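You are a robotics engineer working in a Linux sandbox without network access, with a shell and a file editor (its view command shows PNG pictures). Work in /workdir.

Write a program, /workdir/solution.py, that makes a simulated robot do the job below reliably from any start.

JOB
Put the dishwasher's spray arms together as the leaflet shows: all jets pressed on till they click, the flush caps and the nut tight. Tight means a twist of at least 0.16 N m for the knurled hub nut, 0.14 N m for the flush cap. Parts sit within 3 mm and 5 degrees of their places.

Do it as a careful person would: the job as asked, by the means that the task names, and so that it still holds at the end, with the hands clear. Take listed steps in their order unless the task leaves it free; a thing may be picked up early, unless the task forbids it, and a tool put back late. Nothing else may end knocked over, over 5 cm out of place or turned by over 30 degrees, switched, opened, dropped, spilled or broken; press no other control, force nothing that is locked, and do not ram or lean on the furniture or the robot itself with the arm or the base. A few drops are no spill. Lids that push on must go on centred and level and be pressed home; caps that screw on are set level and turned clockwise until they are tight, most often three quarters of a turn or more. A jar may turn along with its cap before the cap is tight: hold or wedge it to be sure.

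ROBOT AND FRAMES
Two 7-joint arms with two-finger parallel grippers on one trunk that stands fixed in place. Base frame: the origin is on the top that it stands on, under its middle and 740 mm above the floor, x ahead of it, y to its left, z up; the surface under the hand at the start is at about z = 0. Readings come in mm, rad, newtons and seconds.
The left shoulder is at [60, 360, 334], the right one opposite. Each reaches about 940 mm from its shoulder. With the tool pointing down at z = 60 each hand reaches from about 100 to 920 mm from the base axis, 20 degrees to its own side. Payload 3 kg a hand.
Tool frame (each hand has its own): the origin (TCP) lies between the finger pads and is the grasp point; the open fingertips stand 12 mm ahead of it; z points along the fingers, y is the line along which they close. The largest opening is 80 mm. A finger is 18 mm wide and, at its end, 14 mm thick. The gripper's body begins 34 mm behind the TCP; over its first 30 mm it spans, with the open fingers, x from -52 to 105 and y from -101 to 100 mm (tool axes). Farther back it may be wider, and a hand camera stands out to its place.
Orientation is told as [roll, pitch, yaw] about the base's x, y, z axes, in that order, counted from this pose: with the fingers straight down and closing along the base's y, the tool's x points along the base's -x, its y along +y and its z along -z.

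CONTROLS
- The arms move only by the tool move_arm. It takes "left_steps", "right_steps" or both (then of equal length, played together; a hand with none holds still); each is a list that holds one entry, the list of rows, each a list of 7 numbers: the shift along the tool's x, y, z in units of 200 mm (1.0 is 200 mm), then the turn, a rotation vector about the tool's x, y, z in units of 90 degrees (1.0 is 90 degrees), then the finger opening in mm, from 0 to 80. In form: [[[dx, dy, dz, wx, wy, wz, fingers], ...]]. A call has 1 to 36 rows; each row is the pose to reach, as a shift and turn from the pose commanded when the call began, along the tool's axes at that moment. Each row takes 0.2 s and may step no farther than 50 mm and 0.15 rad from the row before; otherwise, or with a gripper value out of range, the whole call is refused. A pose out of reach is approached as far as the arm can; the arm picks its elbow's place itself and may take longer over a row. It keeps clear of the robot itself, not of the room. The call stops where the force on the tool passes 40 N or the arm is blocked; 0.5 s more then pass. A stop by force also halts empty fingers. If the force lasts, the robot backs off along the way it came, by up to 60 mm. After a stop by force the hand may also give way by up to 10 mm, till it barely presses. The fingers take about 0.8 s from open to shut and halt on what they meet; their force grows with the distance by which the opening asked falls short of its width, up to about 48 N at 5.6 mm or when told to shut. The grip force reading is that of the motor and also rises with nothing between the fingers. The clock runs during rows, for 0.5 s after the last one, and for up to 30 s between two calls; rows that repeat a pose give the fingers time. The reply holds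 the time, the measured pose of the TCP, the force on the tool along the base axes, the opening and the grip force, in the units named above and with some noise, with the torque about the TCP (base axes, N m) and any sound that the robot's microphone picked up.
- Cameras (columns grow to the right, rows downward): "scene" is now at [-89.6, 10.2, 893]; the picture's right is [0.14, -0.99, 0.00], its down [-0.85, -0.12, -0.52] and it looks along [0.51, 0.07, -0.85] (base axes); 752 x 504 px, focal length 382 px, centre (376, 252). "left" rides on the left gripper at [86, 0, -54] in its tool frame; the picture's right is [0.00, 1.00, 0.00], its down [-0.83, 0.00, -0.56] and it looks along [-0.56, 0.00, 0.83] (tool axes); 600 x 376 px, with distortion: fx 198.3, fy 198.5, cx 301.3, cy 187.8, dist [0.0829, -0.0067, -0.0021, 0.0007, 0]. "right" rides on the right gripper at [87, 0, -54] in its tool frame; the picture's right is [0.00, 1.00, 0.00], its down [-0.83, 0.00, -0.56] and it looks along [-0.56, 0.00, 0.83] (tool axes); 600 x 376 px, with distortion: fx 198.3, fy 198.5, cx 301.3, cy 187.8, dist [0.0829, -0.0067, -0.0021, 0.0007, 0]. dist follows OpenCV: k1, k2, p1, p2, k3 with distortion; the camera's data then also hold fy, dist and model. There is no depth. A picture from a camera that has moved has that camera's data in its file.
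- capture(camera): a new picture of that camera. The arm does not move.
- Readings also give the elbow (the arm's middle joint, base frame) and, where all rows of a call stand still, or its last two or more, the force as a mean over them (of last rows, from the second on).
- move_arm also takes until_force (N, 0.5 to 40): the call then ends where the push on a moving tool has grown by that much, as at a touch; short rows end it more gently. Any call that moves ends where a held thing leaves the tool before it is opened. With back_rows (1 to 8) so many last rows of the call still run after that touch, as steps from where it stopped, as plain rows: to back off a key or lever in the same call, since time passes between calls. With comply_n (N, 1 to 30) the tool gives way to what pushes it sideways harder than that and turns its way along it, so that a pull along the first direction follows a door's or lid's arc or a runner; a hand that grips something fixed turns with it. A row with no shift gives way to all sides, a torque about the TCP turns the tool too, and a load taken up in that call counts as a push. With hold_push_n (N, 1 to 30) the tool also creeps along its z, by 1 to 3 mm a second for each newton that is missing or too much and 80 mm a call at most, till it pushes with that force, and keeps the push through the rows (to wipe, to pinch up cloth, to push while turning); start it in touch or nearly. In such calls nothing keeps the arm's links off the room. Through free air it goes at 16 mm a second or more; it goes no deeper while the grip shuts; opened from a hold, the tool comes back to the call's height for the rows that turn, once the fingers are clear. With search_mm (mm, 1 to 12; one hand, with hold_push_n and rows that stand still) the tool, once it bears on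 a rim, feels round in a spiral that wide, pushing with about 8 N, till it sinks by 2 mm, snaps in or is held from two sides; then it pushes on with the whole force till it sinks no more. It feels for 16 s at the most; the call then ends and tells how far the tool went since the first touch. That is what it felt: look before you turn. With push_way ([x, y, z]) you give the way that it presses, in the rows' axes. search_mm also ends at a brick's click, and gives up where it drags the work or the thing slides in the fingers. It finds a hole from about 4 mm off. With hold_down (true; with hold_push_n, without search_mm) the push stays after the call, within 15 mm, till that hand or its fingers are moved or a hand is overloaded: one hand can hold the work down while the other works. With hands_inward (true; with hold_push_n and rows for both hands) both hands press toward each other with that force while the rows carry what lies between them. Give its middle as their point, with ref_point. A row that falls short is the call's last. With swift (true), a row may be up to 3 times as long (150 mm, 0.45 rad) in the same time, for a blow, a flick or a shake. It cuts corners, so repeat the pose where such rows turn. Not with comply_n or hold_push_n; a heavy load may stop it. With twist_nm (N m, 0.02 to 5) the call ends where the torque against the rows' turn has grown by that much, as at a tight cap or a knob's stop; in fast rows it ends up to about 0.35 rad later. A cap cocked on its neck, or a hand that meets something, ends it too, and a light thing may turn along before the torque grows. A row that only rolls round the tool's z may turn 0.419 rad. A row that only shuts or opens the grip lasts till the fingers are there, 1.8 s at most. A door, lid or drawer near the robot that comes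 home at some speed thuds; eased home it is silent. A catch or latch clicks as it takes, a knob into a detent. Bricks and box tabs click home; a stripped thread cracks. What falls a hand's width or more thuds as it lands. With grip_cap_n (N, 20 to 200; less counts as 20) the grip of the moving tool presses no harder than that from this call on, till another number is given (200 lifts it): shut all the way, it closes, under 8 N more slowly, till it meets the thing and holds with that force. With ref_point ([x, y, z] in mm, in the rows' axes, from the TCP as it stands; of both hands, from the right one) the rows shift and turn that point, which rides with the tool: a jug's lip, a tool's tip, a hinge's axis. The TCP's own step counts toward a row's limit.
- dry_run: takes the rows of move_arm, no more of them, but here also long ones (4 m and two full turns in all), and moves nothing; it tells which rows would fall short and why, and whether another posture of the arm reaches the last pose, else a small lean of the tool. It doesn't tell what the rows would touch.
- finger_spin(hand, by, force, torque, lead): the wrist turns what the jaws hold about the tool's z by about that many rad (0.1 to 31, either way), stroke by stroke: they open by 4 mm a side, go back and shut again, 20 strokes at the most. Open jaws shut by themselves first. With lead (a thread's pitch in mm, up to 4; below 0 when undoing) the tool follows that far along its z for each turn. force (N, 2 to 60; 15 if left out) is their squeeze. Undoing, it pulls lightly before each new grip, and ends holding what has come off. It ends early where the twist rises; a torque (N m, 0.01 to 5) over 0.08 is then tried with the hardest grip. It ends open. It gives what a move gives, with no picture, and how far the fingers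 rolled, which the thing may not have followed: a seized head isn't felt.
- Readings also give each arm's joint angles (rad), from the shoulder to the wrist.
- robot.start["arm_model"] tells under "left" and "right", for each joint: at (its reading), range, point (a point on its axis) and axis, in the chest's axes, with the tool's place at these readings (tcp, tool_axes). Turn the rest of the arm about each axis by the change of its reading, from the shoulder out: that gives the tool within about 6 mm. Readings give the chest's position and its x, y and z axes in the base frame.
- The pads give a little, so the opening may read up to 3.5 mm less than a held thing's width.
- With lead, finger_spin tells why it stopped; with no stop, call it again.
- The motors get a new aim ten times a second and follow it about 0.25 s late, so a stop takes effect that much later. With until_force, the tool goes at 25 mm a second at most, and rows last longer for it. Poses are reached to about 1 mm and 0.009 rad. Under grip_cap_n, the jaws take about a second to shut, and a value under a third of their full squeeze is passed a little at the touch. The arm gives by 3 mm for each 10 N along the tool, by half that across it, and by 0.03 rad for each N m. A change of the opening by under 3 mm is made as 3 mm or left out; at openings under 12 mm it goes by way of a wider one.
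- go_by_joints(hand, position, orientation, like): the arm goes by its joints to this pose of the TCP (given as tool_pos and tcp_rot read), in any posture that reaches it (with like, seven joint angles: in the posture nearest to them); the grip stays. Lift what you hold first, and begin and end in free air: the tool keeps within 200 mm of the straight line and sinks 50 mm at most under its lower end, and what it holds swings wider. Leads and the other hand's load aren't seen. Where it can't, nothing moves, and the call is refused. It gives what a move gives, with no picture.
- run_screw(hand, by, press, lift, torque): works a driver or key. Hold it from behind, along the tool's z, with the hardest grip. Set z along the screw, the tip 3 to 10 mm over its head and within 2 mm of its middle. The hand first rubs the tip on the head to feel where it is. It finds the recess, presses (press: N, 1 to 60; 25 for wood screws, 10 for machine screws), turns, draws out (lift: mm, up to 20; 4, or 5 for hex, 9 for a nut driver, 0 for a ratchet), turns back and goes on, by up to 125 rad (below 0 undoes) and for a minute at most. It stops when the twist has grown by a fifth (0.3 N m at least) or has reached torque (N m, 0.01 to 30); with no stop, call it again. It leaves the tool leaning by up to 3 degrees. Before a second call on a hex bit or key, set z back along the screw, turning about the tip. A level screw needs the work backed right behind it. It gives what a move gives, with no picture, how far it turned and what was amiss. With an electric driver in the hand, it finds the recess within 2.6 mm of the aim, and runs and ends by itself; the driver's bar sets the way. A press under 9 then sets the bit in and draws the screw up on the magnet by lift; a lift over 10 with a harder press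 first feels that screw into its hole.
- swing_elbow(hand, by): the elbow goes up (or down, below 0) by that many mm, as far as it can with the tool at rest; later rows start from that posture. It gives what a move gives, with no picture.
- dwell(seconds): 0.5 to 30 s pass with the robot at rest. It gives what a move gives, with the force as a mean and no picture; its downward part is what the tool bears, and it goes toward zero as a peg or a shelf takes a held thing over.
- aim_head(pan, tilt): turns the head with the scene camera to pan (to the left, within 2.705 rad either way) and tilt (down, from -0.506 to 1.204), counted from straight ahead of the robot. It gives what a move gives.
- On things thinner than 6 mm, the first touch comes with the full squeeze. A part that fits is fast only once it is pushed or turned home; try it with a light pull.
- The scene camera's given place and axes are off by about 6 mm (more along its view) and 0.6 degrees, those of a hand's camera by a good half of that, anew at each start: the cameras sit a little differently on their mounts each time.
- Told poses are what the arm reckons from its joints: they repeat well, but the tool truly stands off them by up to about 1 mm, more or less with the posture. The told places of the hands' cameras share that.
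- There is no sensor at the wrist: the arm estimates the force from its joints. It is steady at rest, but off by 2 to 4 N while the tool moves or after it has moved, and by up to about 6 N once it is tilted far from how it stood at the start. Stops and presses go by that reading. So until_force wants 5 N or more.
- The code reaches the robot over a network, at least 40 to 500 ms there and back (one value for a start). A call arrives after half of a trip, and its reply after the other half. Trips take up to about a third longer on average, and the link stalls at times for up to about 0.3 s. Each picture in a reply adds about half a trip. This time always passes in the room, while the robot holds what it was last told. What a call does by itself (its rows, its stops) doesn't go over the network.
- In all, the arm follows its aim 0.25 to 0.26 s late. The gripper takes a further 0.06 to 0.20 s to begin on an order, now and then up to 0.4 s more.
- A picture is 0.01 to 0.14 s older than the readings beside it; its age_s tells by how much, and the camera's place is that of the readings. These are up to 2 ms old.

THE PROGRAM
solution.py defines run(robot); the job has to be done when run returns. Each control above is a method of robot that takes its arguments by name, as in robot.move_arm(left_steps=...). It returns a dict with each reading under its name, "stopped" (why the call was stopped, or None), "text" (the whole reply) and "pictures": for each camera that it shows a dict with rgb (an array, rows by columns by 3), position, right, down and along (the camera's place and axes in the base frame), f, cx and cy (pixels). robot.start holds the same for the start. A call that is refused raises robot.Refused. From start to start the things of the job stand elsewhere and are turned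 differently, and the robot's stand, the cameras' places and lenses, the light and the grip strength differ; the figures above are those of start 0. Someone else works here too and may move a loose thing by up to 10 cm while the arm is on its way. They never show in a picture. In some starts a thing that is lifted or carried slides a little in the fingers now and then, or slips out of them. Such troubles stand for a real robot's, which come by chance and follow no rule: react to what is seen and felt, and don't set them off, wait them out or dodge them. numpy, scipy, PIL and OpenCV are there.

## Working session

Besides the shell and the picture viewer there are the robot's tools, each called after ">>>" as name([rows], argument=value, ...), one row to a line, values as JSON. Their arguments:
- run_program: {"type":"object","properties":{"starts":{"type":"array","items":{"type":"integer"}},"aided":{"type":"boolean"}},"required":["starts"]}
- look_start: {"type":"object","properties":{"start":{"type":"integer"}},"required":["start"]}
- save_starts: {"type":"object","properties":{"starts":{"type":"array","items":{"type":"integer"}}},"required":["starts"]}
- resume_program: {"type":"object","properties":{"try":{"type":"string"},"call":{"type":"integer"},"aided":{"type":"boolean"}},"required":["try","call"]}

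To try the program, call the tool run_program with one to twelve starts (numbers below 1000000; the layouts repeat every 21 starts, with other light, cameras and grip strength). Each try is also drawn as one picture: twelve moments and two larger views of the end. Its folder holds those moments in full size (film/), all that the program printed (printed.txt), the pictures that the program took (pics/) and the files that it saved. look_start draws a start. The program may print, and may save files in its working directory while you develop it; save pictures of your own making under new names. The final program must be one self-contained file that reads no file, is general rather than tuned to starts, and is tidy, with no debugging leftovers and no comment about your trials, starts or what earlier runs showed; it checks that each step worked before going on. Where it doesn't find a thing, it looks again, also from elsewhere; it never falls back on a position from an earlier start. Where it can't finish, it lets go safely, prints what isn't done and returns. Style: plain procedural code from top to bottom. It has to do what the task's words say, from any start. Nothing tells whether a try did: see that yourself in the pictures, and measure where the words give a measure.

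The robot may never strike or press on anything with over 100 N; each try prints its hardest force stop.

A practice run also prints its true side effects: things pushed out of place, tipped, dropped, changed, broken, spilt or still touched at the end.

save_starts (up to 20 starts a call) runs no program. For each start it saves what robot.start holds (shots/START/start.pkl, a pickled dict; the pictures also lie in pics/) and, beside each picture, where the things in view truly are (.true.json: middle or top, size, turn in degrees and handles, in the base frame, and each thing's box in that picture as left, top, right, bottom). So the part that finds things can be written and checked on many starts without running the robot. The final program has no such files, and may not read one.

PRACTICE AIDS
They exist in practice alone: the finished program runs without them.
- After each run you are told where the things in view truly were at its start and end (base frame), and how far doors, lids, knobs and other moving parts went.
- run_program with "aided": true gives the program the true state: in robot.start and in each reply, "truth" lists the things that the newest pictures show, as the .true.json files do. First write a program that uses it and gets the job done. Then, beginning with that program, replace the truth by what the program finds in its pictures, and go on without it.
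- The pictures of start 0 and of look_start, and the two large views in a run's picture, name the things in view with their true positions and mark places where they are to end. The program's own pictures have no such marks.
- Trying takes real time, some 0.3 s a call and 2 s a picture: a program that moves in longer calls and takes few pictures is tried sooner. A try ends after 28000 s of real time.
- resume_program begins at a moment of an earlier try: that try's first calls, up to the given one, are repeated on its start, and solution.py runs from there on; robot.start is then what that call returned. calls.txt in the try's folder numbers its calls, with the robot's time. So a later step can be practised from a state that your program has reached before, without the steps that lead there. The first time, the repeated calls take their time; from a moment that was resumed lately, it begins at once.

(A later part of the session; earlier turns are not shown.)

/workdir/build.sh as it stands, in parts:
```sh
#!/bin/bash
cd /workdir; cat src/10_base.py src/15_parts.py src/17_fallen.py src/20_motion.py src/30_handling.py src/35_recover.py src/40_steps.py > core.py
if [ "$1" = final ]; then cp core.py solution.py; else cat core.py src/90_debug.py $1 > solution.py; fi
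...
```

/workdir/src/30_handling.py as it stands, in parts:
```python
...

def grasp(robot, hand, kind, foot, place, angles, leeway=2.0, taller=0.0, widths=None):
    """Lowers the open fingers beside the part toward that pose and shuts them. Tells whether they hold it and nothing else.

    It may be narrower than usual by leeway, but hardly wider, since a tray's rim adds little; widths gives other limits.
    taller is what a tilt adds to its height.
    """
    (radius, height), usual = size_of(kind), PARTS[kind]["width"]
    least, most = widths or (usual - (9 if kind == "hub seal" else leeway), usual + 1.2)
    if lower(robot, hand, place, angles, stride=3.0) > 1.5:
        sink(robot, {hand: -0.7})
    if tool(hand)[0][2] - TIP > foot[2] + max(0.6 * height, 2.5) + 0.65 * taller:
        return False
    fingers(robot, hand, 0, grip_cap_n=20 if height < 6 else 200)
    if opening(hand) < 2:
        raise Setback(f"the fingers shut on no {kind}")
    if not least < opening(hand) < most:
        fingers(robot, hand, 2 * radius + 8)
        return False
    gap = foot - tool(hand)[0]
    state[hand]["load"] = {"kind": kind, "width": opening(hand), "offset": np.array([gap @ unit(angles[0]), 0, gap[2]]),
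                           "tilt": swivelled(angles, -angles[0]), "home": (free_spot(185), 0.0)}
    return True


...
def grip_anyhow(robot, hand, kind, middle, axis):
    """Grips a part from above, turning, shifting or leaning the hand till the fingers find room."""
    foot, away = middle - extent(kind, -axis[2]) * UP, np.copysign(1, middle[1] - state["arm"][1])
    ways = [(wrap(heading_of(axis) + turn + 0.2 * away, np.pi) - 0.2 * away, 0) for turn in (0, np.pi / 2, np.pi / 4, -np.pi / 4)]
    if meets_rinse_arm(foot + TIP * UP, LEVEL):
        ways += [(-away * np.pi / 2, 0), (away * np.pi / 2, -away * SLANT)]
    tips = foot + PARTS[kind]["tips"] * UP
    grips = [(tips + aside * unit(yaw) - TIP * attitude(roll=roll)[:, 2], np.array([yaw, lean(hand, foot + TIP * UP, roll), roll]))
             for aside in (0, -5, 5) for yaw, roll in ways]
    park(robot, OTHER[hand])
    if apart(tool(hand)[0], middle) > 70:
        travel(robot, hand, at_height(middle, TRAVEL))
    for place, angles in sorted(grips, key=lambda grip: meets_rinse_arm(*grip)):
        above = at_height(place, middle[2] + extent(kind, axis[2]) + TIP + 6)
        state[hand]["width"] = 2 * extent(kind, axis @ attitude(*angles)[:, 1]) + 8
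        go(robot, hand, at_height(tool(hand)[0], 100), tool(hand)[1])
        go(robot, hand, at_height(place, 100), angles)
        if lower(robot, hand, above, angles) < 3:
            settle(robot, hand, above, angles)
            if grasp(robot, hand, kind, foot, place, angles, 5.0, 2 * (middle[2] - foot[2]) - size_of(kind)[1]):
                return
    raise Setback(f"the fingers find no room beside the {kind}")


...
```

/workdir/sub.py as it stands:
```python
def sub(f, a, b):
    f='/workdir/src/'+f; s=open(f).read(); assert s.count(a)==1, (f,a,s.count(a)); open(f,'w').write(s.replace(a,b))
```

```bash
cd /workdir && awk '/INJECT hub nut/{f=1} f' runs/044_start131/dbg.txt | grep -v "] fit\|lower\|JOINTS\|SWING\|Traceback\|^  " | cut -c1-230 | head -70
```

```text
[ 1245.4 #696] INJECT hub nut row 6 of 12 from [ 468.1 -363.8  110.3] 
put on the hub nut: the hub nut slipped out of the fingers
[ 1265.2 #703] locate_arm  right 0 -> ({..},{..}) arm=[435.8  42.7] 87.7
[ 1271.4 #705] feel_top  right [435.84  42.74  74.  ] 22 -> -4.50 p=[435.8  43.2  81.9] F=[-2.3, -0.8, -1.0] Tz=0.0 w=22.0 gf=0.1
put on the hub nut: it is not in its place
[ 1392.0 #782] examine  right hub nut [ 484.  -141.5   12. ] -> (([ 484.25 -141.55    7.15],[-0. -0. -1.])) TRUE [([484.0, -142.0, 7.0], 180)]
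[ 1415.6 #791] fingers  right 0 -> None p=[ 483.7 -141.6   16. ] F=[-3.1, -0.9, -0.4] Tz=-0.02 w=32.8 gf=39.1
[ 1415.6 #791] grasp  right hub nut [ 484.25 -141.55   -0.01] [ 484.25 -141.55   16.39] [0. 0. 0.] 5.00 0.32 -> True 
[ 1415.6 #791] grip_anyhow  right hub nut [ 484.25 -141.55    7.15] [-0. -0. -1.] -> None 
[ 1428.3 #796] fingers  right 40.80 -> None p=[299.4 -97.4  16.1] F=[-1.9, -0.2, -0.9] Tz=-0.09 w=40.8 gf=0.0
[ 1450.0 #807] examine  left hub nut [300.21 -97.15   0.  ] -> (([299.23 -96.77   6.66],[-0. -0. -1.])) TRUE []
[ 1471.1 #814] fingers  left 0 -> None p=[295.  -97.1  16.2] F=[-0.3, -1.7, 1.8] Tz=0.28 w=32.6 gf=39.2
[ 1471.1 #814] grasp  left hub nut [295.57 -96.77   3.6 ] [295.57 -96.77  16.  ] [ 0.   -0.55  0.  ] -> True 
[ 1480.2 #817] fingers  left 40.60 -> None p=[308.4 -96.8  23.6] F=[3.7, -0.8, 1.9] Tz=0.18 w=40.6 gf=0.0
[ 1482.9 #818] turn_over  left hub nut [299.23 -96.77   6.66] [-0. -0. -1.] -> None 
[ 1497.7 #827] examine  left hub nut [300.21 -97.15   0.  ] -> (([303.1  -55.74  16.62],[-0.99  0.   -0.16])) TRUE [([302.0, -57.0, 17.0], 90)]
[ 1516.9 #832] fingers  left 0 -> None p=[303.1 -55.5  16.7] F=[1.3, -0.8, 1.3] Tz=0.1 w=14.0 gf=39.0
[ 1518.3 #833] fingers  left 40.40 -> None p=[303.1 -55.5  16.6] F=[1.3, -0.7, 1.3] Tz=0.1 w=40.0 gf=0.0
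[ 1518.3 #833] grasp  left hub nut [303.1  -55.74  -0.51] [303.1  -55.74  15.89] [1.57 0.   0.  ] 5.00 20.25 -> False 
[ 1530.5 #838] fingers  left 0 -> None p=[302.9 -55.   15.4] F=[1.2, 0.2, 0.7] Tz=0.12 w=0.0 gf=30.3
put on the hub nut: the fingers shut on no hub nut
[ 1664.4 #918] examine  right hub nut [308.5 -27.5  12. ] -> (([305.38 -29.84  18.09],[-0.94 -0.31 -0.1 ])) TRUE [([306.0, -29.0, 16.0], 90)]
[ 1682.4 #923] fingers  right 0 -> None p=[305.3 -29.6  17.8] F=[-2.1, 0.1, 0.8] Tz=-0.12 w=14.0 gf=39.0
[ 1684.0 #924] fingers  right 40.40 -> None p=[305.3 -29.6  17.7] F=[-2.0, 0.0, 0.5] Tz=-0.13 w=40.0 gf=0.0
[ 1684.0 #924] grasp  right hub nut [305.38 -29.84   1.24] [305.38 -29.84  17.64] [1.1 0.  0. ] 5.00 19.69 -> False 
[ 1695.6 #929] fingers  right 0 -> None p=[305.2 -30.4  17.7] F=[-2.3, -0.7, 0.7] Tz=-0.08 w=14.0 gf=39.0
[ 1697.2 #930] fingers  right 40.40 -> None p=[305.2 -30.4  17.7] F=[-1.9, -0.7, 0.3] Tz=-0.08 w=40.0 gf=0.1
[ 1697.2 #930] grasp  right hub nut [305.38 -29.84   1.24] [305.38 -29.84  17.64] [1.57 0.   0.  ] 5.00 19.69 -> False 
[ 1718.2 #939] fingers  right 0 -> None p=[305.7 -35.4  16.8] F=[-1.2, -0.5, -0.4] Tz=0.05 w=14.0 gf=38.9
[ 1719.7 #940] fingers  right 40.40 -> None p=[305.7 -35.4  16.7] F=[-1.4, -0.6, -0.5] Tz=0.06 w=40.0 gf=0.3
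[ 1719.7 #940] grasp  right hub nut [305.38 -29.84   1.24] [305.38 -35.23  16.41] [-1.57  0.    0.45] 5.00 19.69 -> False 
[ 1738.8 #948] fingers  right 0 -> None p=[302.9 -34.3  17.9] F=[-1.0, 1.0, 0.4] Tz=-0.11 w=0.0 gf=30.1
put on the hub nut: the fingers shut on no hub nut
[ 1862.9 #1026] examine  right hub nut [307.   0.  12.] -> (([306.08   1.42  17.06],[-1.   -0.   -0.08])) TRUE [([305.0, 2.0, 17.0], 90)]
[ 1883.1 #1035] fingers  right 0 -> None p=[306.1  -3.4  15.4] F=[-1.4, -0.9, -0.7] Tz=-0.01 w=14.0 gf=39.2
[ 1884.7 #1036] fingers  right 40.40 -> None p=[306.1  -3.4  15.4] F=[-1.4, -0.8, -0.8] Tz=-0.01 w=40.0 gf=0.1
[ 1884.7 #1036] grasp  right hub nut [306.08   1.42   0.36] [306.08  -3.97  15.53] [-1.57  0.    0.45] 5.00 19.40 -> False 
[ 1896.1 #1041] fingers  right 0 -> None p=[305.7   1.1  15.3] F=[-0.1, -0.8, 0.4] Tz=-0.03 w=0.0 gf=30.1
put on the hub nut: the fingers shut on no hub nut
[ 2026.3 #1120] examine  right hub nut [308.5  30.   12. ] -> () TRUE [([306.0, 31.0, 16.0], 90)]
[ 2050.2 #1129] examine  right hub nut [436. -96.  12.] -> () TRUE []
[ 2076.0 #1138] examine  right hub nut [424. -44.  12.] -> () TRUE []
[ 2102.4 #1147] examine  right hub nut [453.  -42.5  12. ] -> () TRUE []
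[ 2134.9 #1160] examine  left hub nut [501. 415.  12.] -> () TRUE []
[ 2157.0 #1170] examine  left hub nut [519. 262.  12.] -> () TRUE []
[ 2181.3 #1181] examine  right hub nut [448. 131.  12.] -> () TRUE []
[ 2206.1 #1190] examine  right hub nut [307.5   4.5  12. ] -> () TRUE [([306.0, 31.0, 16.0], 90)]
[ 2229.8 #1199] examine  right hub nut [436.    2.5  12. ] -> () TRUE []
[ 2256.0 #1208] examine  right hub nut [445.  83.  12.] -> () TRUE []
[ 2282.2 #1217] examine  right hub nut [ 420. -116.   12.] -> () TRUE []
[ 2307.9 #1226] examine  right hub nut [ 460.5 -116.    12. ] -> () TRUE []
[ 2334.5 #1235] examine  right hub nut [449.5 176.   12. ] -> () TRUE []
[ 2360.7 #1244] examine  right hub nut [421. -72.  12.] -> () TRUE []
[ 2387.1 #1253] examine  right hub nut [429.  109.5  12. ] -> () TRUE []
[ 2413.5 #1262] examine  right hub nut [437.5 200.   12. ] -> () TRUE []
[ 2413.5 #1262] recover  right hub nut -> None 
put on the hub nut: no loose hub nut is to be seen
[ 2675.0 #1412] examine  right hub nut [308.5  30.   12. ] -> () TRUE [([306.0, 31.0, 16.0], 90)]
[ 2698.5 #1421] examine  right hub nut [ 440.5 -103.5   12. ] -> () TRUE []
[ 2723.6 #1430] examine  right hub nut [424. -44.  12.] -> () TRUE []
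[ 2748.9 #1439] examine  right hub nut [451.5 -44.   12. ] -> () TRUE []
[ 2781.7 #1451] examine  left hub nut [499.5 415.   12. ] -> () TRUE []
[ 2806.2 #1462] examine  right hub nut [448. 131.  12.] -> () TRUE []
[ 2842.4 #1476] examine  left hub nut [519. 262.  12.] -> () TRUE []
[ 2865.3 #1486] examine  right hub nut [457.5   4.   12. ] -> () TRUE []
[ 2889.3 #1495] examine  right hub nut [431.5  84.5  12. ] -> () TRUE []
[ 2914.5 #1504] examine  right hub nut [462.  83.  12.] -> () TRUE []
[ 2939.4 #1513] examine  right hub nut [429. -15.  12.] -> () TRUE []
[ 2964.6 #1522] examine  right hub nut [449.5 176.   12. ] -> () TRUE []
[ 2989.7 #1531] examine  right hub nut [421.  -73.5  12. ] -> () TRUE []
```

```bash
cd /workdir && cat > /tmp/e.py <<'E'
from sub import sub
sub('30_handling.py', '''leeway=2.0, taller=0.0, widths=None):''', '''narrowest=0.7, taller=0.0, widths=None):''')
sub('30_handling.py', '''    It may be narrower than usual by leeway, but hardly wider, since a tray's rim adds little; widths gives other limits.
    taller is what a tilt adds to its height.
''', '''    They may shut to the share narrowest of its usual width, but stay hardly wider, since a tray's rim adds little to it.
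    widths gives other limits; taller is what a tilt adds to its height.
''')
sub('30_handling.py', '''(usual - (9 if kind == "hub seal" else leeway), usual + 1.2)''', '''(narrowest * usual, usual + 1.2)''')
sub('30_handling.py', '''place, angles, 5.0, 2 *''', '''place, angles, 0.35, 2 *''')
E
python3 /tmp/e.py; for s in 127 132; do awk '/INJECT white jet/{f=1} f' runs/044_start$s/dbg.txt | grep -v "lower\|JOINTS\|SWING\|Traceback\|^  \|TRUE \[\]" | awk '/] fit/{b=b"\n"$0; if(++n>3){sub(/^\n[^\n]*/,"",b)}; next} /examine/{print b} {b="";n=0; print}' | grep -v '^$' | cut -c1-200 | head -44; echo; done
```

```text
[ 1341.7 #992] INJECT white jet row 1 of 3 from [412.  348.6  20.8] 
press on the white jet at -72 mm: the white jet slipped out of the fingers
[ 1351.3 #997] locate_arm  left 0 -> ({..},{..}) arm=[450.4  35.7] 87.7
[ 1439.5 #1076] fit [366.9 330.9  14.2] [24. 93.] score 0.52
[ 1439.5 #1076] fit [361.4 310.9  42.6] [93. 96.] score 0.21
[ 1439.5 #1076] examine  left white jet [367.5 330.5  12. ] -> (([366.93 330.94  14.21],[ 0.92  0.4  -0.05])) TRUE [([366.0, 332.0, 13.0], 90)]
[ 1455.0 #1082] fingers  left 0 -> None p=[366.6 330.9  22.4] F=[2.4, 0.9, 2.0] Tz=-0.07 w=16.9 gf=48.5
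[ 1455.0 #1082] grasp  left white jet [366.93 330.94   5.09] [366.93 330.94  21.99] [0.41 0.   0.  ] 5.00 1.23 -> True 
[ 1455.0 #1082] grip_anyhow  left white jet [366.93 330.94  14.21] [ 0.92  0.4  -0.05] -> None 
[ 1467.3 #1087] fingers  left 24.90 -> None p=[ 315.  -104.3   18.5] F=[2.7, 1.8, 1.2] Tz=-0.16 w=25.0 gf=0.0
[ 1479.7 #1097] fit [ 314.3 -102.9    9.5] [ 1. 81.] score 0.27
[ 1479.7 #1097] examine  left white jet [ 314.87 -104.2     0.  ] -> () TRUE [([314.0, -103.0, 9.0], 90)]
[ 1479.7 #1097] stand_up  left white jet [366.93 330.94  14.21] [ 0.92  0.4  -0.05] -> None 
[ 1479.7 #1097] recover  left white jet -> None 
[ 1580.5 #1174] closer white jet [555.65 409.1    4.  ] tri [555.36 409.09   4.68] 0.18
[ 1584.6 #1177] closer white jet [555.65 409.1    4.  ] tri [555.32 409.13   4.78] 0.2
[ 1587.7 #1179] fingers  left 0 -> None p=[555.6 409.5  20.5] F=[2.5, 1.5, 3.1] Tz=0.1 w=17.2 gf=48.7
[ 1587.7 #1179] grasp  left white jet [555.65 409.1    4.  ] [555.65 409.1   20.9 ] [0. 0. 0.] -> True 
[ 1587.7 #1179] take  left white jet -> left 
[ 1593.0 #1183] HELD white rinse jet true-assumed [-0.4  0.3 -0.4] tilt 1
[ 1593.0 #1183] locate_arm  left 0 -> ({..},{..}) arm=[450.4  35.8] 87.7
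[ 1595.4 #1186] HELD white rinse jet true-assumed [-0.1  0.7  0.1] tilt 0
[ 1595.4 #1186] check_load {..} left -> None 
[ 1609.4 #1195] HELD white rinse jet true-assumed [-0.3  0.8  0. ] tilt 1
[ 1614.2 #1200] EVENT {'heard': 'snap'} [377.9, 37.7, 63.9] [-2.5, 5.0, 18.7] 17.2
[ 1615.2 #1201] press  left {'left': '1.00', 'right': '0.57'} -> True p=[378.   38.7  64.9] F=[2.5, 1.1, -0.5] Tz=-0.19 w=17.2 gf=49.3
[ 1616.2 #1202] fingers  left 25.20 -> None p=[377.8  38.8  65.1] F=[2.5, 0.6, 0.7] Tz=-0.22 w=25.2 gf=0.0
[ 1622.8 #1207] locate_arm  left 0 -> ({..},{..}) arm=[450.4  35.8] 87.7
[ 1625.3 #1210] ===== press on the white jet at 72 mm (cpu 67)
[ 1630.8 #1214] locate_arm  left 0 -> ({..},{..}) arm=[450.3  35.5] 87.7
press on the white jet at 72 mm: no loose white jet is to be seen
[ 1726.0 #1293] locate_arm  left 0 -> ({..},{..}) arm=[450.3  35.6] 87.7
[ 1897.4 #1406] fit [382.7  39.7  50. ] [37. 65.] score 0.24
[ 1897.4 #1406] fit [402.5  31.4  10.9] [97. 59.] score 0.2
[ 1897.4 #1406] fit [431.6  73.6   9.7] [-117.   13.] score 0.14
[ 1897.4 #1406] examine  left white jet [421.   41.5  12. ] -> () TRUE [([378.0, 39.0, 56.0], 0)]
[ 2114.4 #1505] fit [396.1  38.7  41.9] [-156.   27.] score 0.24
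[ 2114.4 #1505] fit [322.5  40.4  47. ] [ 7. 22.] score 0.37
[ 2114.4 #1505] fit [387.7   6.3  26.5] [-16.  15.] score 0.19
[ 2114.4 #1505] examine  left white jet [368.5  47.5  12. ] -> () TRUE [([378.0, 39.0, 56.0], 0)]
[ 2114.4 #1505] recover  left white jet -> None 
press on the white jet at 72 mm: no loose white jet is to be seen
[ 2216.4 #1584] locate_arm  left 0 -> ({..},{..}) arm=[450.5  35.7] 87.7
[ 2390.7 #1697] fit [388.   41.8  39.5] [-125.    6.] score 0.25

[ 2120.2 #1218] INJECT white jet row 3 of 12 from [566.2 554.6 110.3] 
press on the white jet at 72 mm: the white jet slipped out of the fingers
[ 2134.8 #1223] locate_arm  left 0 -> ({..},{..}) arm=[447.8 102.8] 95.0
[ 2348.7 #1339] fit [394.3  96.7  44.7] [-180.   70.] score 0.25
[ 2348.7 #1339] fit [397.5  97.8  23.1] [-154.   22.] score 0.21
[ 2348.7 #1339] fit [431.1  60.4  13. ] [122.  30.] score 0.16
[ 2348.7 #1339] examine  left white jet [419.5  96.   12. ] -> () TRUE [([375.0, 96.0, 56.0], 0)]
[ 2462.7 #1384] fit [321.2  91.   46.2] [22. 19.] score 0.43
[ 2462.7 #1384] fit [396.4  95.6  37.6] [-144.   52.] score 0.18
[ 2462.7 #1384] fit [364.8 115.6  22.4] [178.  99.] score 0.13
[ 2462.7 #1384] examine  left white jet [365.5  91.5  12. ] -> () TRUE [([375.0, 96.0, 56.0], 0)]
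[ 2504.8 #1400] grasp  left white jet [478.2  114.31  27.11] [478.2  114.31  44.01] [-0.  0.  0.] 5.00 0.18 -> False 
[ 2529.7 #1414] grasp  left white jet [478.2  114.31  27.11] [478.2  114.31  44.01] [0.79 0.   0.  ] 5.00 0.18 -> False 
[ 2552.2 #1428] grasp  left white jet [478.2  114.31  27.11] [473.2  114.31  44.01] [-0.  0.  0.] 5.00 0.18 -> False 
[ 2577.1 #1442] grasp  left white jet [478.2  114.31  27.11] [474.67 110.77  44.01] [0.79 0.   0.  ] 5.00 0.18 -> False 
[ 2595.4 #1452] grasp  left white jet [478.2  114.31  27.11] [483.2  114.31  44.01] [-0.  0.  0.] 5.00 0.18 -> False 
[ 2617.1 #1463] grasp  left white jet [478.2  114.31  27.11] [481.74 117.84  44.01] [0.79 0.   0.  ] 5.00 0.18 -> False 
press on the white jet at 72 mm: the fingers find no room beside the white jet
[ 2635.6 #1472] locate_arm  left 0 -> ({..},{..}) arm=[447.5 102. ] 95.1
[ 2818.5 #1576] fit [392.2  99.   48.1] [149.  49.] score 0.25
[ 2818.5 #1576] fit [419.9  57.2  26.1] [78. 66.] score 0.16
[ 2818.5 #1576] fit [403.6 100.8  20.9] [27. 67.] score 0.21
[ 2818.5 #1576] examine  left white jet [419.5  94.5  12. ] -> () TRUE [([374.0, 96.0, 56.0], 0)]
[ 2953.7 #1630] fit [319.5  91.5  45.8] [13. 16.] score 0.41
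[ 2953.7 #1630] fit [397.4  95.1  37.2] [-33.  50.] score 0.17
[ 2953.7 #1630] fit [364.9 116.2  22. ] [-22.  61.] score 0.12
[ 2953.7 #1630] examine  left white jet [365.5  91.5  12. ] -> () TRUE [([374.0, 96.0, 56.0], 0)]
[ 2993.7 #1645] grasp  left white jet [474.53 113.98  25.37] [474.53 113.98  42.27] [0.86 0.   0.  ] 5.00 6.52 -> False 
[ 3021.8 #1661] grasp  left white jet [474.53 113.98  25.37] [474.53 113.98  42.27] [0.07 0.   0.  ] 5.00 6.52 -> False 
[ 3059.6 #1683] grasp  left white jet [474.53 113.98  25.37] [469.55 113.63  42.27] [0.07 0.   0.  ] 5.00 6.52 -> False 
[ 3070.0 #1689] grasp  left white jet [474.53 113.98  25.37] [477.81 117.76  42.27] [0.86 0.   0.  ] 5.00 6.52 -> False 
[ 3096.6 #1703] grasp  left white jet [474.53 113.98  25.37] [479.52 114.34  42.27] [0.07 0.   0.  ] 5.00 6.52 -> False 
press on the white jet at 72 mm: the fingers find no room beside the white jet
[ 3105.8 #1708] locate_arm  left 0 -> ({..},{..}) arm=[444.8 102.1] 95.0
[ 3420.8 #1866] fit [379.5  94.3  43. ] [85.  2.] score 0.26
[ 3420.8 #1866] fit [414.5  61.   32.3] [-100.   37.] score 0.16
[ 3420.8 #1866] fit [408.8 139.5  18.5] [-32.  75.] score 0.17
[ 3420.8 #1866] examine  left white jet [419.5  97.5  12. ] -> () TRUE [([371.0, 96.0, 56.0], 0)]
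[ 3510.9 #1902] fit [317.4  91.3  46.5] [19. 20.] score 0.41
[ 3510.9 #1902] fit [393.4  93.9  38.8] [-40.  50.] score 0.21
[ 3510.9 #1902] fit [387.6 137.9  30.6] [-113.   75.] score 0.17
[ 3510.9 #1902] examine  left white jet [361.   91.5  12. ] -> () TRUE [([371.0, 96.0, 56.0], 0)]
[ 3533.6 #1911] fit [429.9 262.   34.8] [-95.  58.] score 0.3
[ 3555.0 #1920] fit [545.4 412.3  10. ] [148.  81.] score 0.37
```

```bash
cd /workdir && cat build.sh && ./build.sh final && wc -l solution.py && awk 'length>140' solution.py | wc -l; python -m pyflakes solution.py; diff <(cat final_v46.py) solution.py
```

```text
#!/bin/bash
cd /workdir; cat src/10_base.py src/15_parts.py src/17_fallen.py src/20_motion.py src/30_handling.py src/35_recover.py src/40_steps.py > core.py
if [ "$1" = final ]; then cp core.py solution.py; else cat core.py src/90_debug.py $1 > solution.py; fi
python3 -m pyflakes solution.py 2>/dev/null; python3 -c "import ast;ast.parse(open('/workdir/solution.py').read())"; wc -l solution.py
1415 solution.py
1415 solution.py
0
33c33
< RINSE_JET = {"rings": ((9, 0), (9, 11), (4.5, 17)), "holes": (5.7, NOZZLE), "tips": 4.5, "width": 16.8}
---
> RINSE_JET = {"rings": ((9, 0), (9, 11), (4.5, 17)), "holes": (5.7, NOZZLE), "tips": 4.5, "width": 17.3}
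35c35
<     "blue jet": {"rings": ((10.5, 0), (10.5, 11), (4.5, 17)), "holes": (5.7, NOZZLE), "tint": (-1, 0, 1), "tips": 4.5, "width": 19.7,
---
>     "blue jet": {"rings": ((10.5, 0), (10.5, 11), (4.5, 17)), "holes": (5.7, NOZZLE), "tint": (-1, 0, 1), "tips": 4.5, "width": 19.8,
39c39
<     "flush cap": {"rings": ((15.7, 0), (15.7, 6), (14.7, 13), (13.7, 14)), "holes": (12, 0), "tint": DARK, "tips": 3.0, "width": 30.5,
---
>     "flush cap": {"rings": ((15.7, 0), (15.7, 6), (14.7, 13), (13.7, 14)), "holes": (12, 0), "tint": DARK, "tips": 3.0, "width": 30.7,
41c41
<     "hub seal": {"rings": ((17.6, 0), (17.6, 4)), "holes": (8.4, 8.4), "tint": DARK, "tips": 0.0, "width": 31.0, "sites": (0,)},
---
>     "hub seal": {"rings": ((17.6, 0), (17.6, 4)), "holes": (8.4, 8.4), "tint": DARK, "tips": 0.0, "width": 33.8, "sites": (0,)},
43,44c43,44
<     "washer": {"rings": ((15, 0), (15, 4)), "holes": (8, 8), "tint": BRIGHT, "tips": 0.0, "width": 29.2, "sites": (0,)},
<     "hub nut": {"rings": ((13, 0), (16.2, 6.5), (16.2, 14)), "holes": (4.2, 4.2), "tint": (0.5, 0.5, -1), "tips": 4.0, "width": 32.7,
---
>     "washer": {"rings": ((15, 0), (15, 4)), "holes": (8, 8), "tint": BRIGHT, "tips": 0.0, "width": 29.0, "sites": (0,)},
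>     "hub nut": {"rings": ((13, 0), (16.2, 6.5), (16.2, 14)), "holes": (4.2, 4.2), "tint": (0.5, 0.5, -1), "tips": 4.0, "width": 33.1,
865c865
< def grasp(robot, hand, kind, foot, place, angles, leeway=2.0, taller=0.0, width=None):
---
> def grasp(robot, hand, kind, foot, place, angles, narrowest=0.7, taller=0.0, widths=None):
868c868,869
<     leeway is the error allowed in its width, which may be given; taller is what a tilt adds to its height.
---
>     They may shut to the share narrowest of its usual width, but stay hardly wider, since a tray's rim adds little to it.
>     widths gives other limits; taller is what a tilt adds to its height.
870c871,872
<     radius, height = size_of(kind)
---
>     (radius, height), usual = size_of(kind), PARTS[kind]["width"]
>     least, most = widths or (narrowest * usual, usual + 1.2)
878c880
<     if abs(opening(hand) - (width or PARTS[kind]["width"])) > (7 if kind == "hub seal" else leeway):
---
>     if not least < opening(hand) < most:
917c919
<             if grasp(robot, hand, kind, foot, place, angles, 5.0, 2 * (middle[2] - foot[2]) - size_of(kind)[1]):
---
>             if grasp(robot, hand, kind, foot, place, angles, 0.35, 2 * (middle[2] - foot[2]) - size_of(kind)[1]):
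1179c1181
<         if grasp(robot, hand, kind, tips - 2 * UP, tips + TIP * UP, angles, leeway=3.5, width=21.5):
---
>         if grasp(robot, hand, kind, tips - 2 * UP, tips + TIP * UP, angles, widths=(18, 25)):
python3.13: No module named pyflakes
```

```bash
cd /workdir && sed -n 1,420p solution.py
```

```text
"""Assembles the dishwasher's spray arms in the order of the leaflet.

Lengths are in mm, angles in rad, places in the robot's base frame.
"""
import itertools

import cv2
import numpy as np
from scipy.ndimage import gaussian_filter1d, map_coordinates
from scipy.optimize import differential_evolution, least_squares
from scipy.spatial.transform import Rotation

HANDS = ("left", "right")
SIDE = {"left": 1, "right": -1}
OTHER = {"left": "right", "right": "left"}
UP = np.array([0.0, 0.0, 1.0])
TOOL_DOWN = np.diag([-1.0, 1.0, -1.0])
LEVEL = np.zeros(3)
CROSSWISE = np.array([0.0, 0.0, np.pi / 2])
TIP, FINGER, WRIST, WRIST_LINK = 12.4, 14.0, 207.0, 88.0
SHOULDER = {"left": np.array([60.0, 360.0, 334.0]), "right": np.array([60.0, -360.0, 334.0])}
FOLDED, NEAREST, FARTHEST = 226.0, 155.0, 770.0
TRAVEL, HIGH, SLANT = 110.0, 220.0, 0.45

WASH_NIPPLES, NECKS, RINSE_NIPPLES = (-154, -112, -70, 70, 112, 154), (-208, 208), (-124, -72, 72, 124)
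BAR_TOP, NIPPLE_TOP, NECK_TOP, RINSE_TOP, SPINDLE_TOP, STUD_TOP = 20.0, 27.5, 28.5, 48.0, 50.0, 68.0
RINSE_HEIGHT, NOZZLE, BORE = 23.5, 2.3, 2.8
SUPPORTS, TRAY_RIM = (0.0, 4.0, 12.0), 12.0

# rings: silhouette as (radius, height); holes: radius of the hole in its foot and in its top; tint: mix of log colours in which
# it is bright; tips: fingertip height over its foot when gripped; width: opening when gripped; sites: its places along the arm
DARK, BRIGHT = (-1 / 3,) * 3, (1 / 3,) * 3
RINSE_JET = {"rings": ((9, 0), (9, 11), (4.5, 17)), "holes": (5.7, NOZZLE), "tips": 4.5, "width": 17.3}
PARTS = {
    "blue jet": {"rings": ((10.5, 0), (10.5, 11), (4.5, 17)), "holes": (5.7, NOZZLE), "tint": (-1, 0, 1), "tips": 4.5, "width": 19.8,
                 "sites": WASH_NIPPLES},
    "white jet": dict(RINSE_JET, tint=BRIGHT, sites=(-72, 72)),
    "red jet": dict(RINSE_JET, tint=(1, -1, 0), sites=(124, -124)),
    "flush cap": {"rings": ((15.7, 0), (15.7, 6), (14.7, 13), (13.7, 14)), "holes": (12, 0), "tint": DARK, "tips": 3.0, "width": 30.7,
                  "sites": NECKS},
    "hub seal": {"rings": ((17.6, 0), (17.6, 4)), "holes": (8.4, 8.4), "tint": DARK, "tips": 0.0, "width": 33.8, "sites": (0,)},
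    "rinse arm": {"rings": ((20, 0), (20, 16)), "holes": (8, 8), "tint": DARK, "tips": 8.5, "width": 39.6, "sites": (0,)},
    "washer": {"rings": ((15, 0), (15, 4)), "holes": (8, 8), "tint": BRIGHT, "tips": 0.0, "width": 29.0, "sites": (0,)},
    "hub nut": {"rings": ((13, 0), (16.2, 6.5), (16.2, 14)), "holes": (4.2, 4.2), "tint": (0.5, 0.5, -1), "tips": 4.0, "width": 33.1,
                "sites": (0,)},
}
COLOURED = ("blue jet", "red jet", "hub nut")

state = {}


class Setback(Exception):
    """A step did not go as planned."""


# ---------------------------------------------------------------- geometry

def unit(angle):
    return np.array([np.cos(angle), np.sin(angle), 0.0])


def at_height(point, z):
    return np.array([point[0], point[1], z], float)


def apart(a, b):
    return float(np.hypot(a[0] - b[0], a[1] - b[1]))


def wrap(angle, period=2 * np.pi):
    return (angle + period / 2) % period - period / 2


def attitude(yaw=0.0, pitch=0.0, roll=0.0):
    """The axes of a tool that is turned about itself by yaw, and then tilted about the base's x and y."""
    return Rotation.from_euler("zxy", [yaw, roll, pitch]).as_matrix() @ TOOL_DOWN


def angles_of(turn):
    """The yaw, pitch and roll of a tool that has made this turn from pointing straight down."""
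    return turn.as_euler("zxy")[[0, 2, 1]]


def swivelled(angles, yaw):
    """The angles of a tool after a further turn about the vertical."""
    return angles_of(Rotation.from_euler("z", yaw) * Rotation.from_euler("zxy", np.array(angles)[[0, 2, 1]]))


def circle(radius, count):
    return radius * np.array([unit(2 * np.pi * k / count) for k in range(count)])


def normalised(vectors):
    return vectors / np.linalg.norm(vectors, axis=-1, keepdims=True)


def spokes(axes, count):
    """Unit vectors all round each of the axes."""
    first = np.cross(axes, [0.48, 0.6, 0.64])
    return circle(1, count)[:, :2] @ normalised(np.stack([first, np.cross(axes, first)], -2))


def along_arm(arm, s, z=0.0):
    return at_height(arm, z) + s * unit(arm[2])


# ---------------------------------------------------------------- cameras

def camera(raw):
    return {"rgb": raw["rgb"].astype(np.float32), "seen": np.ones(raw["rgb"].shape[:2], np.float32),
            "at": np.array(raw["position"], float), "axes": np.array([raw["right"], raw["down"], raw["along"]], float),
            "lens": (raw["f"], raw.get("fy", raw["f"]), raw["cx"], raw["cy"]), "dist": raw.get("dist", np.zeros(5))}


def remounted(pic, mount):
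    """Corrects a hand camera's picture by its mount's errors.

    These are a shift (mm) and a turn (mrad) along the camera's own axes, and the errors (mrad) of the seven joints' readings,
    which turn the hand about its TCP.
    """
    sway = Rotation.from_rotvec(mount[6:13] @ pic["joints"] / 1000)
    return dict(pic, at=pic["tcp"] + sway.apply(pic["at"] + mount[:3] @ pic["axes"] - pic["tcp"]),
                axes=sway.apply(Rotation.from_rotvec(mount[3:6] / 1000).as_matrix() @ pic["axes"]))


def project(pic, points):
    local = (np.asarray(points, float) - pic["at"]) @ pic["axes"].T
    depth = np.maximum(local[..., 2], 1e-3)
    x, y = local[..., 0] / depth, local[..., 1] / depth
    r2 = np.minimum(x * x + y * y, 6.0)
    k1, k2, p1, p2, k3 = pic["dist"]
    gain = 1 + r2 * (k1 + r2 * (k2 + r2 * k3))
    u = x * gain + 2 * p1 * x * y + p2 * (r2 + 2 * x * x)
    v = y * gain + p1 * (r2 + 2 * y * y) + 2 * p2 * x * y
    fx, fy, cx, cy = pic["lens"]
    return np.stack([fx * u + cx, fy * v + cy], -1)


def to_height(pic, points, z):
    """Slides points along their lines of sight to the height z."""
    sight = np.asarray(points, float) - pic["at"]
    return pic["at"] + sight * ((z - pic["at"][2]) / sight[..., 2:])


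def hide_gripper(pic, pos, rot, width):
    """Marks the fingers and the gripper's body as not seen."""
    seen = pic["seen"]
    for side in (-1, 1):
        for sections in (((13, 10, -2, 15), (-9, 10, -2, 15)), ((-7, 10, 6, 16), (-36, 12, 14, 32))):
            corners = [[x, side * (width / 2 + y), z] for z, half, *ys in sections for x in (-half, half) for y in ys]
            hull = cv2.convexHull(project(pic, pos + np.array(corners) @ rot.T).round().astype(np.int32))
            cv2.fillConvexPoly(seen, hull, 0)
    seen[int(project(pic, pos + rot @ [0, 0, -28])[1]):] = 0


def sample(pic, image, points):
    """The image's values at points in space; NaN where they are not seen."""
    uv = project(pic, points)
    where = [uv[..., 1], uv[..., 0]]
    values = map_coordinates(image, where, order=1, mode="nearest")
    return np.where(map_coordinates(pic["seen"], where, order=1) > 0.99, values, np.nan)


def top_view(pic, centre, z, half, step):
    """The picture redrawn on the level plane at z: colours, where it is seen, and each pixel's place."""
    x, y = (middle + np.arange(-reach, reach + step / 2, step) for middle, reach in zip(centre, np.broadcast_to(half, 2)))
    places = np.stack(np.broadcast_arrays(x[:, None], y[None, :], float(z)), -1)
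    uv = project(pic, places).astype(np.float32)
    rgb = cv2.remap(pic["rgb"], uv, None, cv2.INTER_LINEAR, borderMode=cv2.BORDER_REPLICATE)
    return rgb, cv2.remap(pic["seen"], uv, None, cv2.INTER_LINEAR) > 0.99, places


def mean_over(image, zone):
    """The mean over that zone around every pixel."""
    return cv2.filter2D(image, -1, (zone / zone.sum()).astype(np.float32), borderType=cv2.BORDER_REPLICATE)


def ring_mean(image, step, inner, outer, sector=None):
    """The mean over a ring, or over one eighth of it, around every pixel."""
    ticks = np.arange(-int(outer / step + 1), int(outer / step + 1) + 1) * step
    x, y = np.meshgrid(ticks, ticks, indexing="ij")
    kernel = (np.hypot(x, y) >= inner) & (np.hypot(x, y) <= outer)
    if sector is not None:
        kernel &= np.abs(wrap(np.arctan2(y, x) - sector * np.pi / 4)) <= np.pi / 7
    return mean_over(image, kernel)


def peaks(score, places, least, spacing, most=40):
    """The places and values of the score's local maxima, best first."""
    size = 2 * int(spacing) + 1
    rows, cols = np.nonzero((score >= cv2.dilate(score, np.ones((size, size), np.uint8))) & (score > least))
    order = np.argsort(-score[rows, cols])[:most]
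    return [(places[rows[k], cols[k]].copy(), float(score[rows[k], cols[k]])) for k in order]


def centre_bore(pic, image, guess, radius):
    """The middle of a dark round bore near the guess, or None if there is no such bore."""
    rays = circle(1, 32)
    steps = np.arange(max(0.0, radius - 3), radius + 2.3, 0.05)
    centre = np.array(guess, float)
    for _ in range(3):
        profile = sample(pic, image, centre + rays[:, None] * steps[:, None])
        if np.isnan(profile[:, steps < radius + 1]).any():
            return None
        profile = np.nan_to_num(profile)
        dark, bright = np.median(profile[:, 0]), np.percentile(profile.max(1), 15)
        lit = profile > (dark + bright) / 2
        found = lit.any(1)
        if bright < 1.15 * dark + 4 or found.sum() < 26:
            return None
        terms, edge = np.c_[rays[found, :2], np.ones(found.sum())], steps[lit.argmax(1)][found]
        fit = np.linalg.lstsq(terms, edge, rcond=None)[0]
        centre[:2] += fit[:2]
    round_enough = np.std(terms @ fit - edge) < 0.2 + 0.05 * radius
    return centre if round_enough and abs(fit[2] - radius) < 0.9 + 0.05 * radius else None


def dark_spots(pic, centre, z, half, radius):
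    """The dark spots of about that radius on the plane at z, within half of the centre, clearest first."""
    step = max(0.6, radius / 5)
    rgb, seen, places = top_view(pic, centre, z, np.add(half, radius + 3), step)
    light = np.log(rgb.max(2) + 8)
    rim = np.min([ring_mean(light, step, radius + 0.3, radius + 2.2, k) for k in range(8)], axis=0)
    score = (rim - ring_mean(light, step, 0, 0.65 * radius)) * seen
    return [place for place, _ in peaks(score, places, 0.1, 2 * radius / step)]


def find_bores(pic, centre, z, half, radius):
    """Those of the dark spots that are round bores of just that radius."""
    image = pic["rgb"].max(2)
    bores = [centre_bore(pic, image, spot, radius) for spot in dark_spots(pic, centre, z, half, radius)]
    return [bore for bore in bores if bore is not None]


def outline(pic, foot, rings, image, reach):
    """Fits the silhouette of an upright round part, given as (radius, height) rings over its foot.

    The part is bright in the image. Returns the fitted foot, the share of the outline that was
    found, and by how much its radius is greater than given.
    """
    rays = circle(1, 72)
    foot, share, swell = np.array(foot, float), 0.0, 0.0
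    for width in (reach, max(1.5, reach / 2), 1.3):
        top = foot[2] + max(h for _, h in rings)
        rims = np.array([to_height(pic, foot + h * UP + (r + swell) * rays, top) for r, h in rings])
        rim = rims[np.argmax(np.sum(rims * rays, -1), 0), np.arange(len(rays))]
        steps = np.arange(-width - 1, width + 1.01, 0.1)
        profile = sample(pic, image, rim[:, None] + rays[:, None] * steps[:, None])
        slope = -gaussian_filter1d(np.nan_to_num(profile), 4, axis=1, order=1, mode="nearest")[:, 10:-10] * 10
        best = slope.argmax(1)
        good = ~np.isnan(profile).any(1) & (slope.max(1) > 0.04) & (best > 0) & (best < slope.shape[1] - 1)
        if good.sum() < 10:
            return foot, 0.0, swell
        terms, edge = np.c_[rays[good, :2], np.ones(good.sum())], steps[10:-10][best[good]]
        fit = least_squares(lambda p: np.r_[terms @ p - edge, 0.6 * p[2]], np.zeros(3), loss="soft_l1", f_scale=0.15)
        foot[:2] += fit.x[:2]
        share, swell = np.sum(np.abs(fit.fun[:-1]) < 0.7) / len(rays), swell + fit.x[2]
    return foot, share, swell


def match_row(pic, marks, guess, reach, stretch=0.015):
    """Finds a bar by its bores. marks are (distance along the bar, height, radius).

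    Returns its pose (x, y, heading) and the pairs of mark and seen place, or None.
    """
    length = max(abs(s) for s, _, _ in marks)
    half = np.minimum(reach + length * (abs(unit(guess[2])[:2]) + 0.1), 270)
    found = {kind: find_bores(pic, guess, kind[0], half, kind[1]) for kind in {mark[1:] for mark in marks}}
    pairs = [(k, bore) for k, mark in enumerate(marks) for bore in found[mark[1:]]
             if apart(bore, along_arm(guess, mark[0])) < reach + 0.5 * abs(mark[0]) * min(1, reach / 100)]
    index = np.array([k for k, _ in pairs], int)
    s = np.array([marks[k][0] for k in index], float)
    seen = np.array([complex(bore[0], bore[1]) for _, bore in pairs])
    best, best_rank = None, None
    for i, j in itertools.combinations(range(len(pairs)), 2):
        if s[i] == s[j]:
            continue
        axis = (seen[j] - seen[i]) / (s[j] - s[i])
        middle = seen[i] - s[i] * axis
        shift = abs(middle - complex(guess[0], guess[1]))
        if abs(abs(axis) - 1) > stretch + 0.8 / abs(s[j] - s[i]) or abs(wrap(np.angle(axis) - guess[2])) > np.pi / 2 or shift > reach:
            continue
        fits = np.abs(middle + s * axis - seen) < 1.2 + 25 * stretch
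        rank = (len(set(index[fits])), -shift)
        if best is None or rank > best_rank:
            best, best_rank = fits, rank
    if best is None or best_rank[0] < 3:
        return None
    axis = np.sum((s[best] - s[best].mean()) * seen[best])
    axis /= abs(axis)
    middle = np.mean(seen[best] - s[best] * axis)
    pose = np.array([middle.real, middle.imag, guess[2] + wrap(np.angle(axis) - guess[2])])
    return pose, [(marks[k], bore) for (k, bore), fit in zip(pairs, best) if fit]


def spot_wash_arm(pic):
    """The rough pose of the wash arm, a dark tapered bar with a darker hub, in a picture of the whole table."""
    rgb, seen, places = top_view(pic, (450, 0), 15, (300, 500), 4)
    light = np.log(rgb.mean(2) + 8)
    light[~seen] = np.percentile(light[seen], 70)
    x, y = np.meshgrid(*[np.arange(-240, 241, 4)] * 2, indexing="ij")
    best, pose = -1.0, None
    for heading in np.radians(np.arange(30, 151, 3)):
        s, t = abs(x * np.cos(heading) + y * np.sin(heading)), abs(y * np.cos(heading) - x * np.sin(heading))
        zone = (s < 238) & (t < 62) & ((s > 25) | (t < 42))
        shade = np.where(np.hypot(s, t) < 42, -1.6, -1.0 * ((s < 228) & (t < 33 - s / 17)))
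        shade = (shade - shade[zone].mean()) * zone
        spread = np.maximum(mean_over(light ** 2, zone) - mean_over(light, zone) ** 2, 0) + 0.01
        score = cv2.filter2D(light, -1, shade / zone.sum()) / np.sqrt(spread * np.mean(shade[zone] ** 2))
        if score.max() > best:
            best, pose = score.max(), np.r_[places[np.unravel_index(score.argmax(), score.shape)][:2], heading]
    return pose


def solve_mount(views, arm):
    """The mount's errors that best explain views (picture, marks, their pixels) of the wash arm's bores.

    Also returns the wash arm's pose, how much too high the arm's readings show it, and the misfit in pixels.
    """
    def misfit(p):
        errors = [p[:3] / 60, p[3:6] / 100, p[6:14] / 15]
        for pic, marks, pixels in views:
            drift = p[6:13] @ (pic["levers"] - views[0][0]["levers"]) / 1000
            errors.append((project(remounted(pic, p), [along_arm(p[14:], s, z + p[13]) - drift for s, z, _ in marks]) - pixels).ravel())
        return np.concatenate(errors)

    fit = least_squares(misfit, np.r_[np.zeros(14), arm], loss="soft_l1", f_scale=0.3, x_scale=[1] * 16 + [0.01])
    return fit.x[:13], fit.x[14:], fit.x[13], np.percentile(np.abs(fit.fun[14:]), 85)


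# ---------------------------------------------------------------- finding parts

def tinted(rgb, kind):
    """An image in which parts of that kind stand out bright."""
    return np.log(rgb + 8) @ np.array(PARTS[kind]["tint"], np.float32)


def size_of(kind):
    """A part's radius and height."""
    return np.max(PARTS[kind]["rings"], axis=0)


def extent(kind, lengthwise):
    """How far a part reaches from its middle in a direction that has that share along its axis."""
    height = size_of(kind)[1]
    return np.max([(h - height / 2) * lengthwise + r * np.sqrt(1.0001 - lengthwise ** 2) for r, h in PARTS[kind]["rings"]], 0)


def colours(pic, points):
    """The smoothed colours at those of the points that are seen."""
    smooth = cv2.blur(pic["rgb"], (3, 3))
    found = np.array([sample(pic, smooth[..., k], points) for k in range(3)]).T
    return found[~np.isnan(found[:, 0])]


def greyish(colour):
    return np.ptp(np.log(np.median(colour, 0) + 8)) < 0.35


def jet_kind(pic, nozzle):
    """Which jet has its nozzle there, by the colour of its cone's near side; None if it is no jet."""
    facing = np.arctan2(*(pic["at"] - nozzle)[1::-1])
    cone = colours(pic, nozzle - 4 * UP + 6.5 * np.array([unit(facing + turn) for turn in np.linspace(-1.2, 1.2, 12)]))
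    if len(cone) < 6:
        return None
    for kind in ("blue jet", "red jet"):
        if np.median(tinted(cone, kind)) > 0.4:
            return kind
    even = np.percentile(cone.mean(1), 10) > 0.5 * cone.mean(1).max()
    return "white jet" if even and greyish(cone) and np.median(cone) > 0.55 * np.median(pic["rgb"][:200]) else None


def fit_ring(pic, kind, foot, reach=4.0):
    return outline(pic, foot, PARTS[kind]["rings"], tinted(pic["rgb"], kind), reach)


def is_ring(pic, kind, foot, share, swell):
    """Whether a fitted outline has that kind's size and colour. A cap must also be told from the seal."""
    radius, height = size_of(kind)
    top = foot + height * UP
    zones = [colours(pic, top + points) for points in (circle(11, 24), circle(radius + 4, 24), circle(5, 24))]
    if share < 0.5 or not -2.5 < swell < 1.5 or min(map(len, zones)) < 10:
        return False
    face, around, middle = (tinted(zone, kind) for zone in zones)
    contrast = np.median(face) - np.median(around)
    if kind == "flush cap":
        pierced = np.median(face) - np.percentile(middle, 8) > 0.15 * contrast
        if pierced or fit_ring(pic, "hub seal", top - 4 * UP)[1] > share:
            return False
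    return contrast > 0.15 and greyish(zones[0]) != (kind == "hub nut")


def sight(pic, kind, centre, half, headings=(0.0, np.pi / 2), known=False):
    """The upright parts of a kind within half of the centre, taken to stand at its height, as (x, y, z, heading).

    A part that is known to be there is not told from other kinds again.
    """
    radius, height = size_of(kind)
    if kind == "rinse arm":
        marks = [(s, centre[2] + RINSE_HEIGHT, BORE) for s in RINSE_NIPPLES] + [(0, centre[2] + height, 8.0)]
        rows = [match_row(pic, marks, np.r_[centre[:2], heading], np.max(half), 0.04) for heading in headings]
        return [np.insert(row[0], 2, centre[2]) for row in rows if row]
    if "jet" in kind:
        nozzles = find_bores(pic, centre, centre[2] + height, half, NOZZLE)
        return [np.r_[nozzle - height * UP, 0.0] for nozzle in nozzles if known or jet_kind(pic, nozzle) == kind]
    rgb, seen, places = top_view(pic, centre, centre[2] + height, np.add(half, radius + 8), 1.5)
    image = tinted(rgb, kind)
    face = [ring_mean(image, 1.5, PARTS[kind]["holes"][1] + 1.5, radius - 3, k) for k in range(8)]
    around = [ring_mean(image, 1.5, radius + 2, radius + 6, k) for k in range(8)]
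    score = (np.min(face, 0) - np.mean(around, 0)) * seen
    fits = [max((fit_ring(pic, kind, top - height * UP + nudge) for nudge in np.r_[[LEVEL], circle(5, 4)]), key=lambda fit: fit[1])
            for top, _ in peaks(score, places, 0.08, radius / 1.5, 6)]
    return [np.r_[fit[0], 0.0] for fit in fits if (fit[1] > 0.5 if known else is_ring(pic, kind, *fit))]


def triangulate(kind, sightings):
    """The foot of a part seen as (picture, spot) from several places, and by how much the lines of sight miss it."""
    height = size_of(kind)[1]
    terms, sides = [], []
    for pic, spot in sightings:
```

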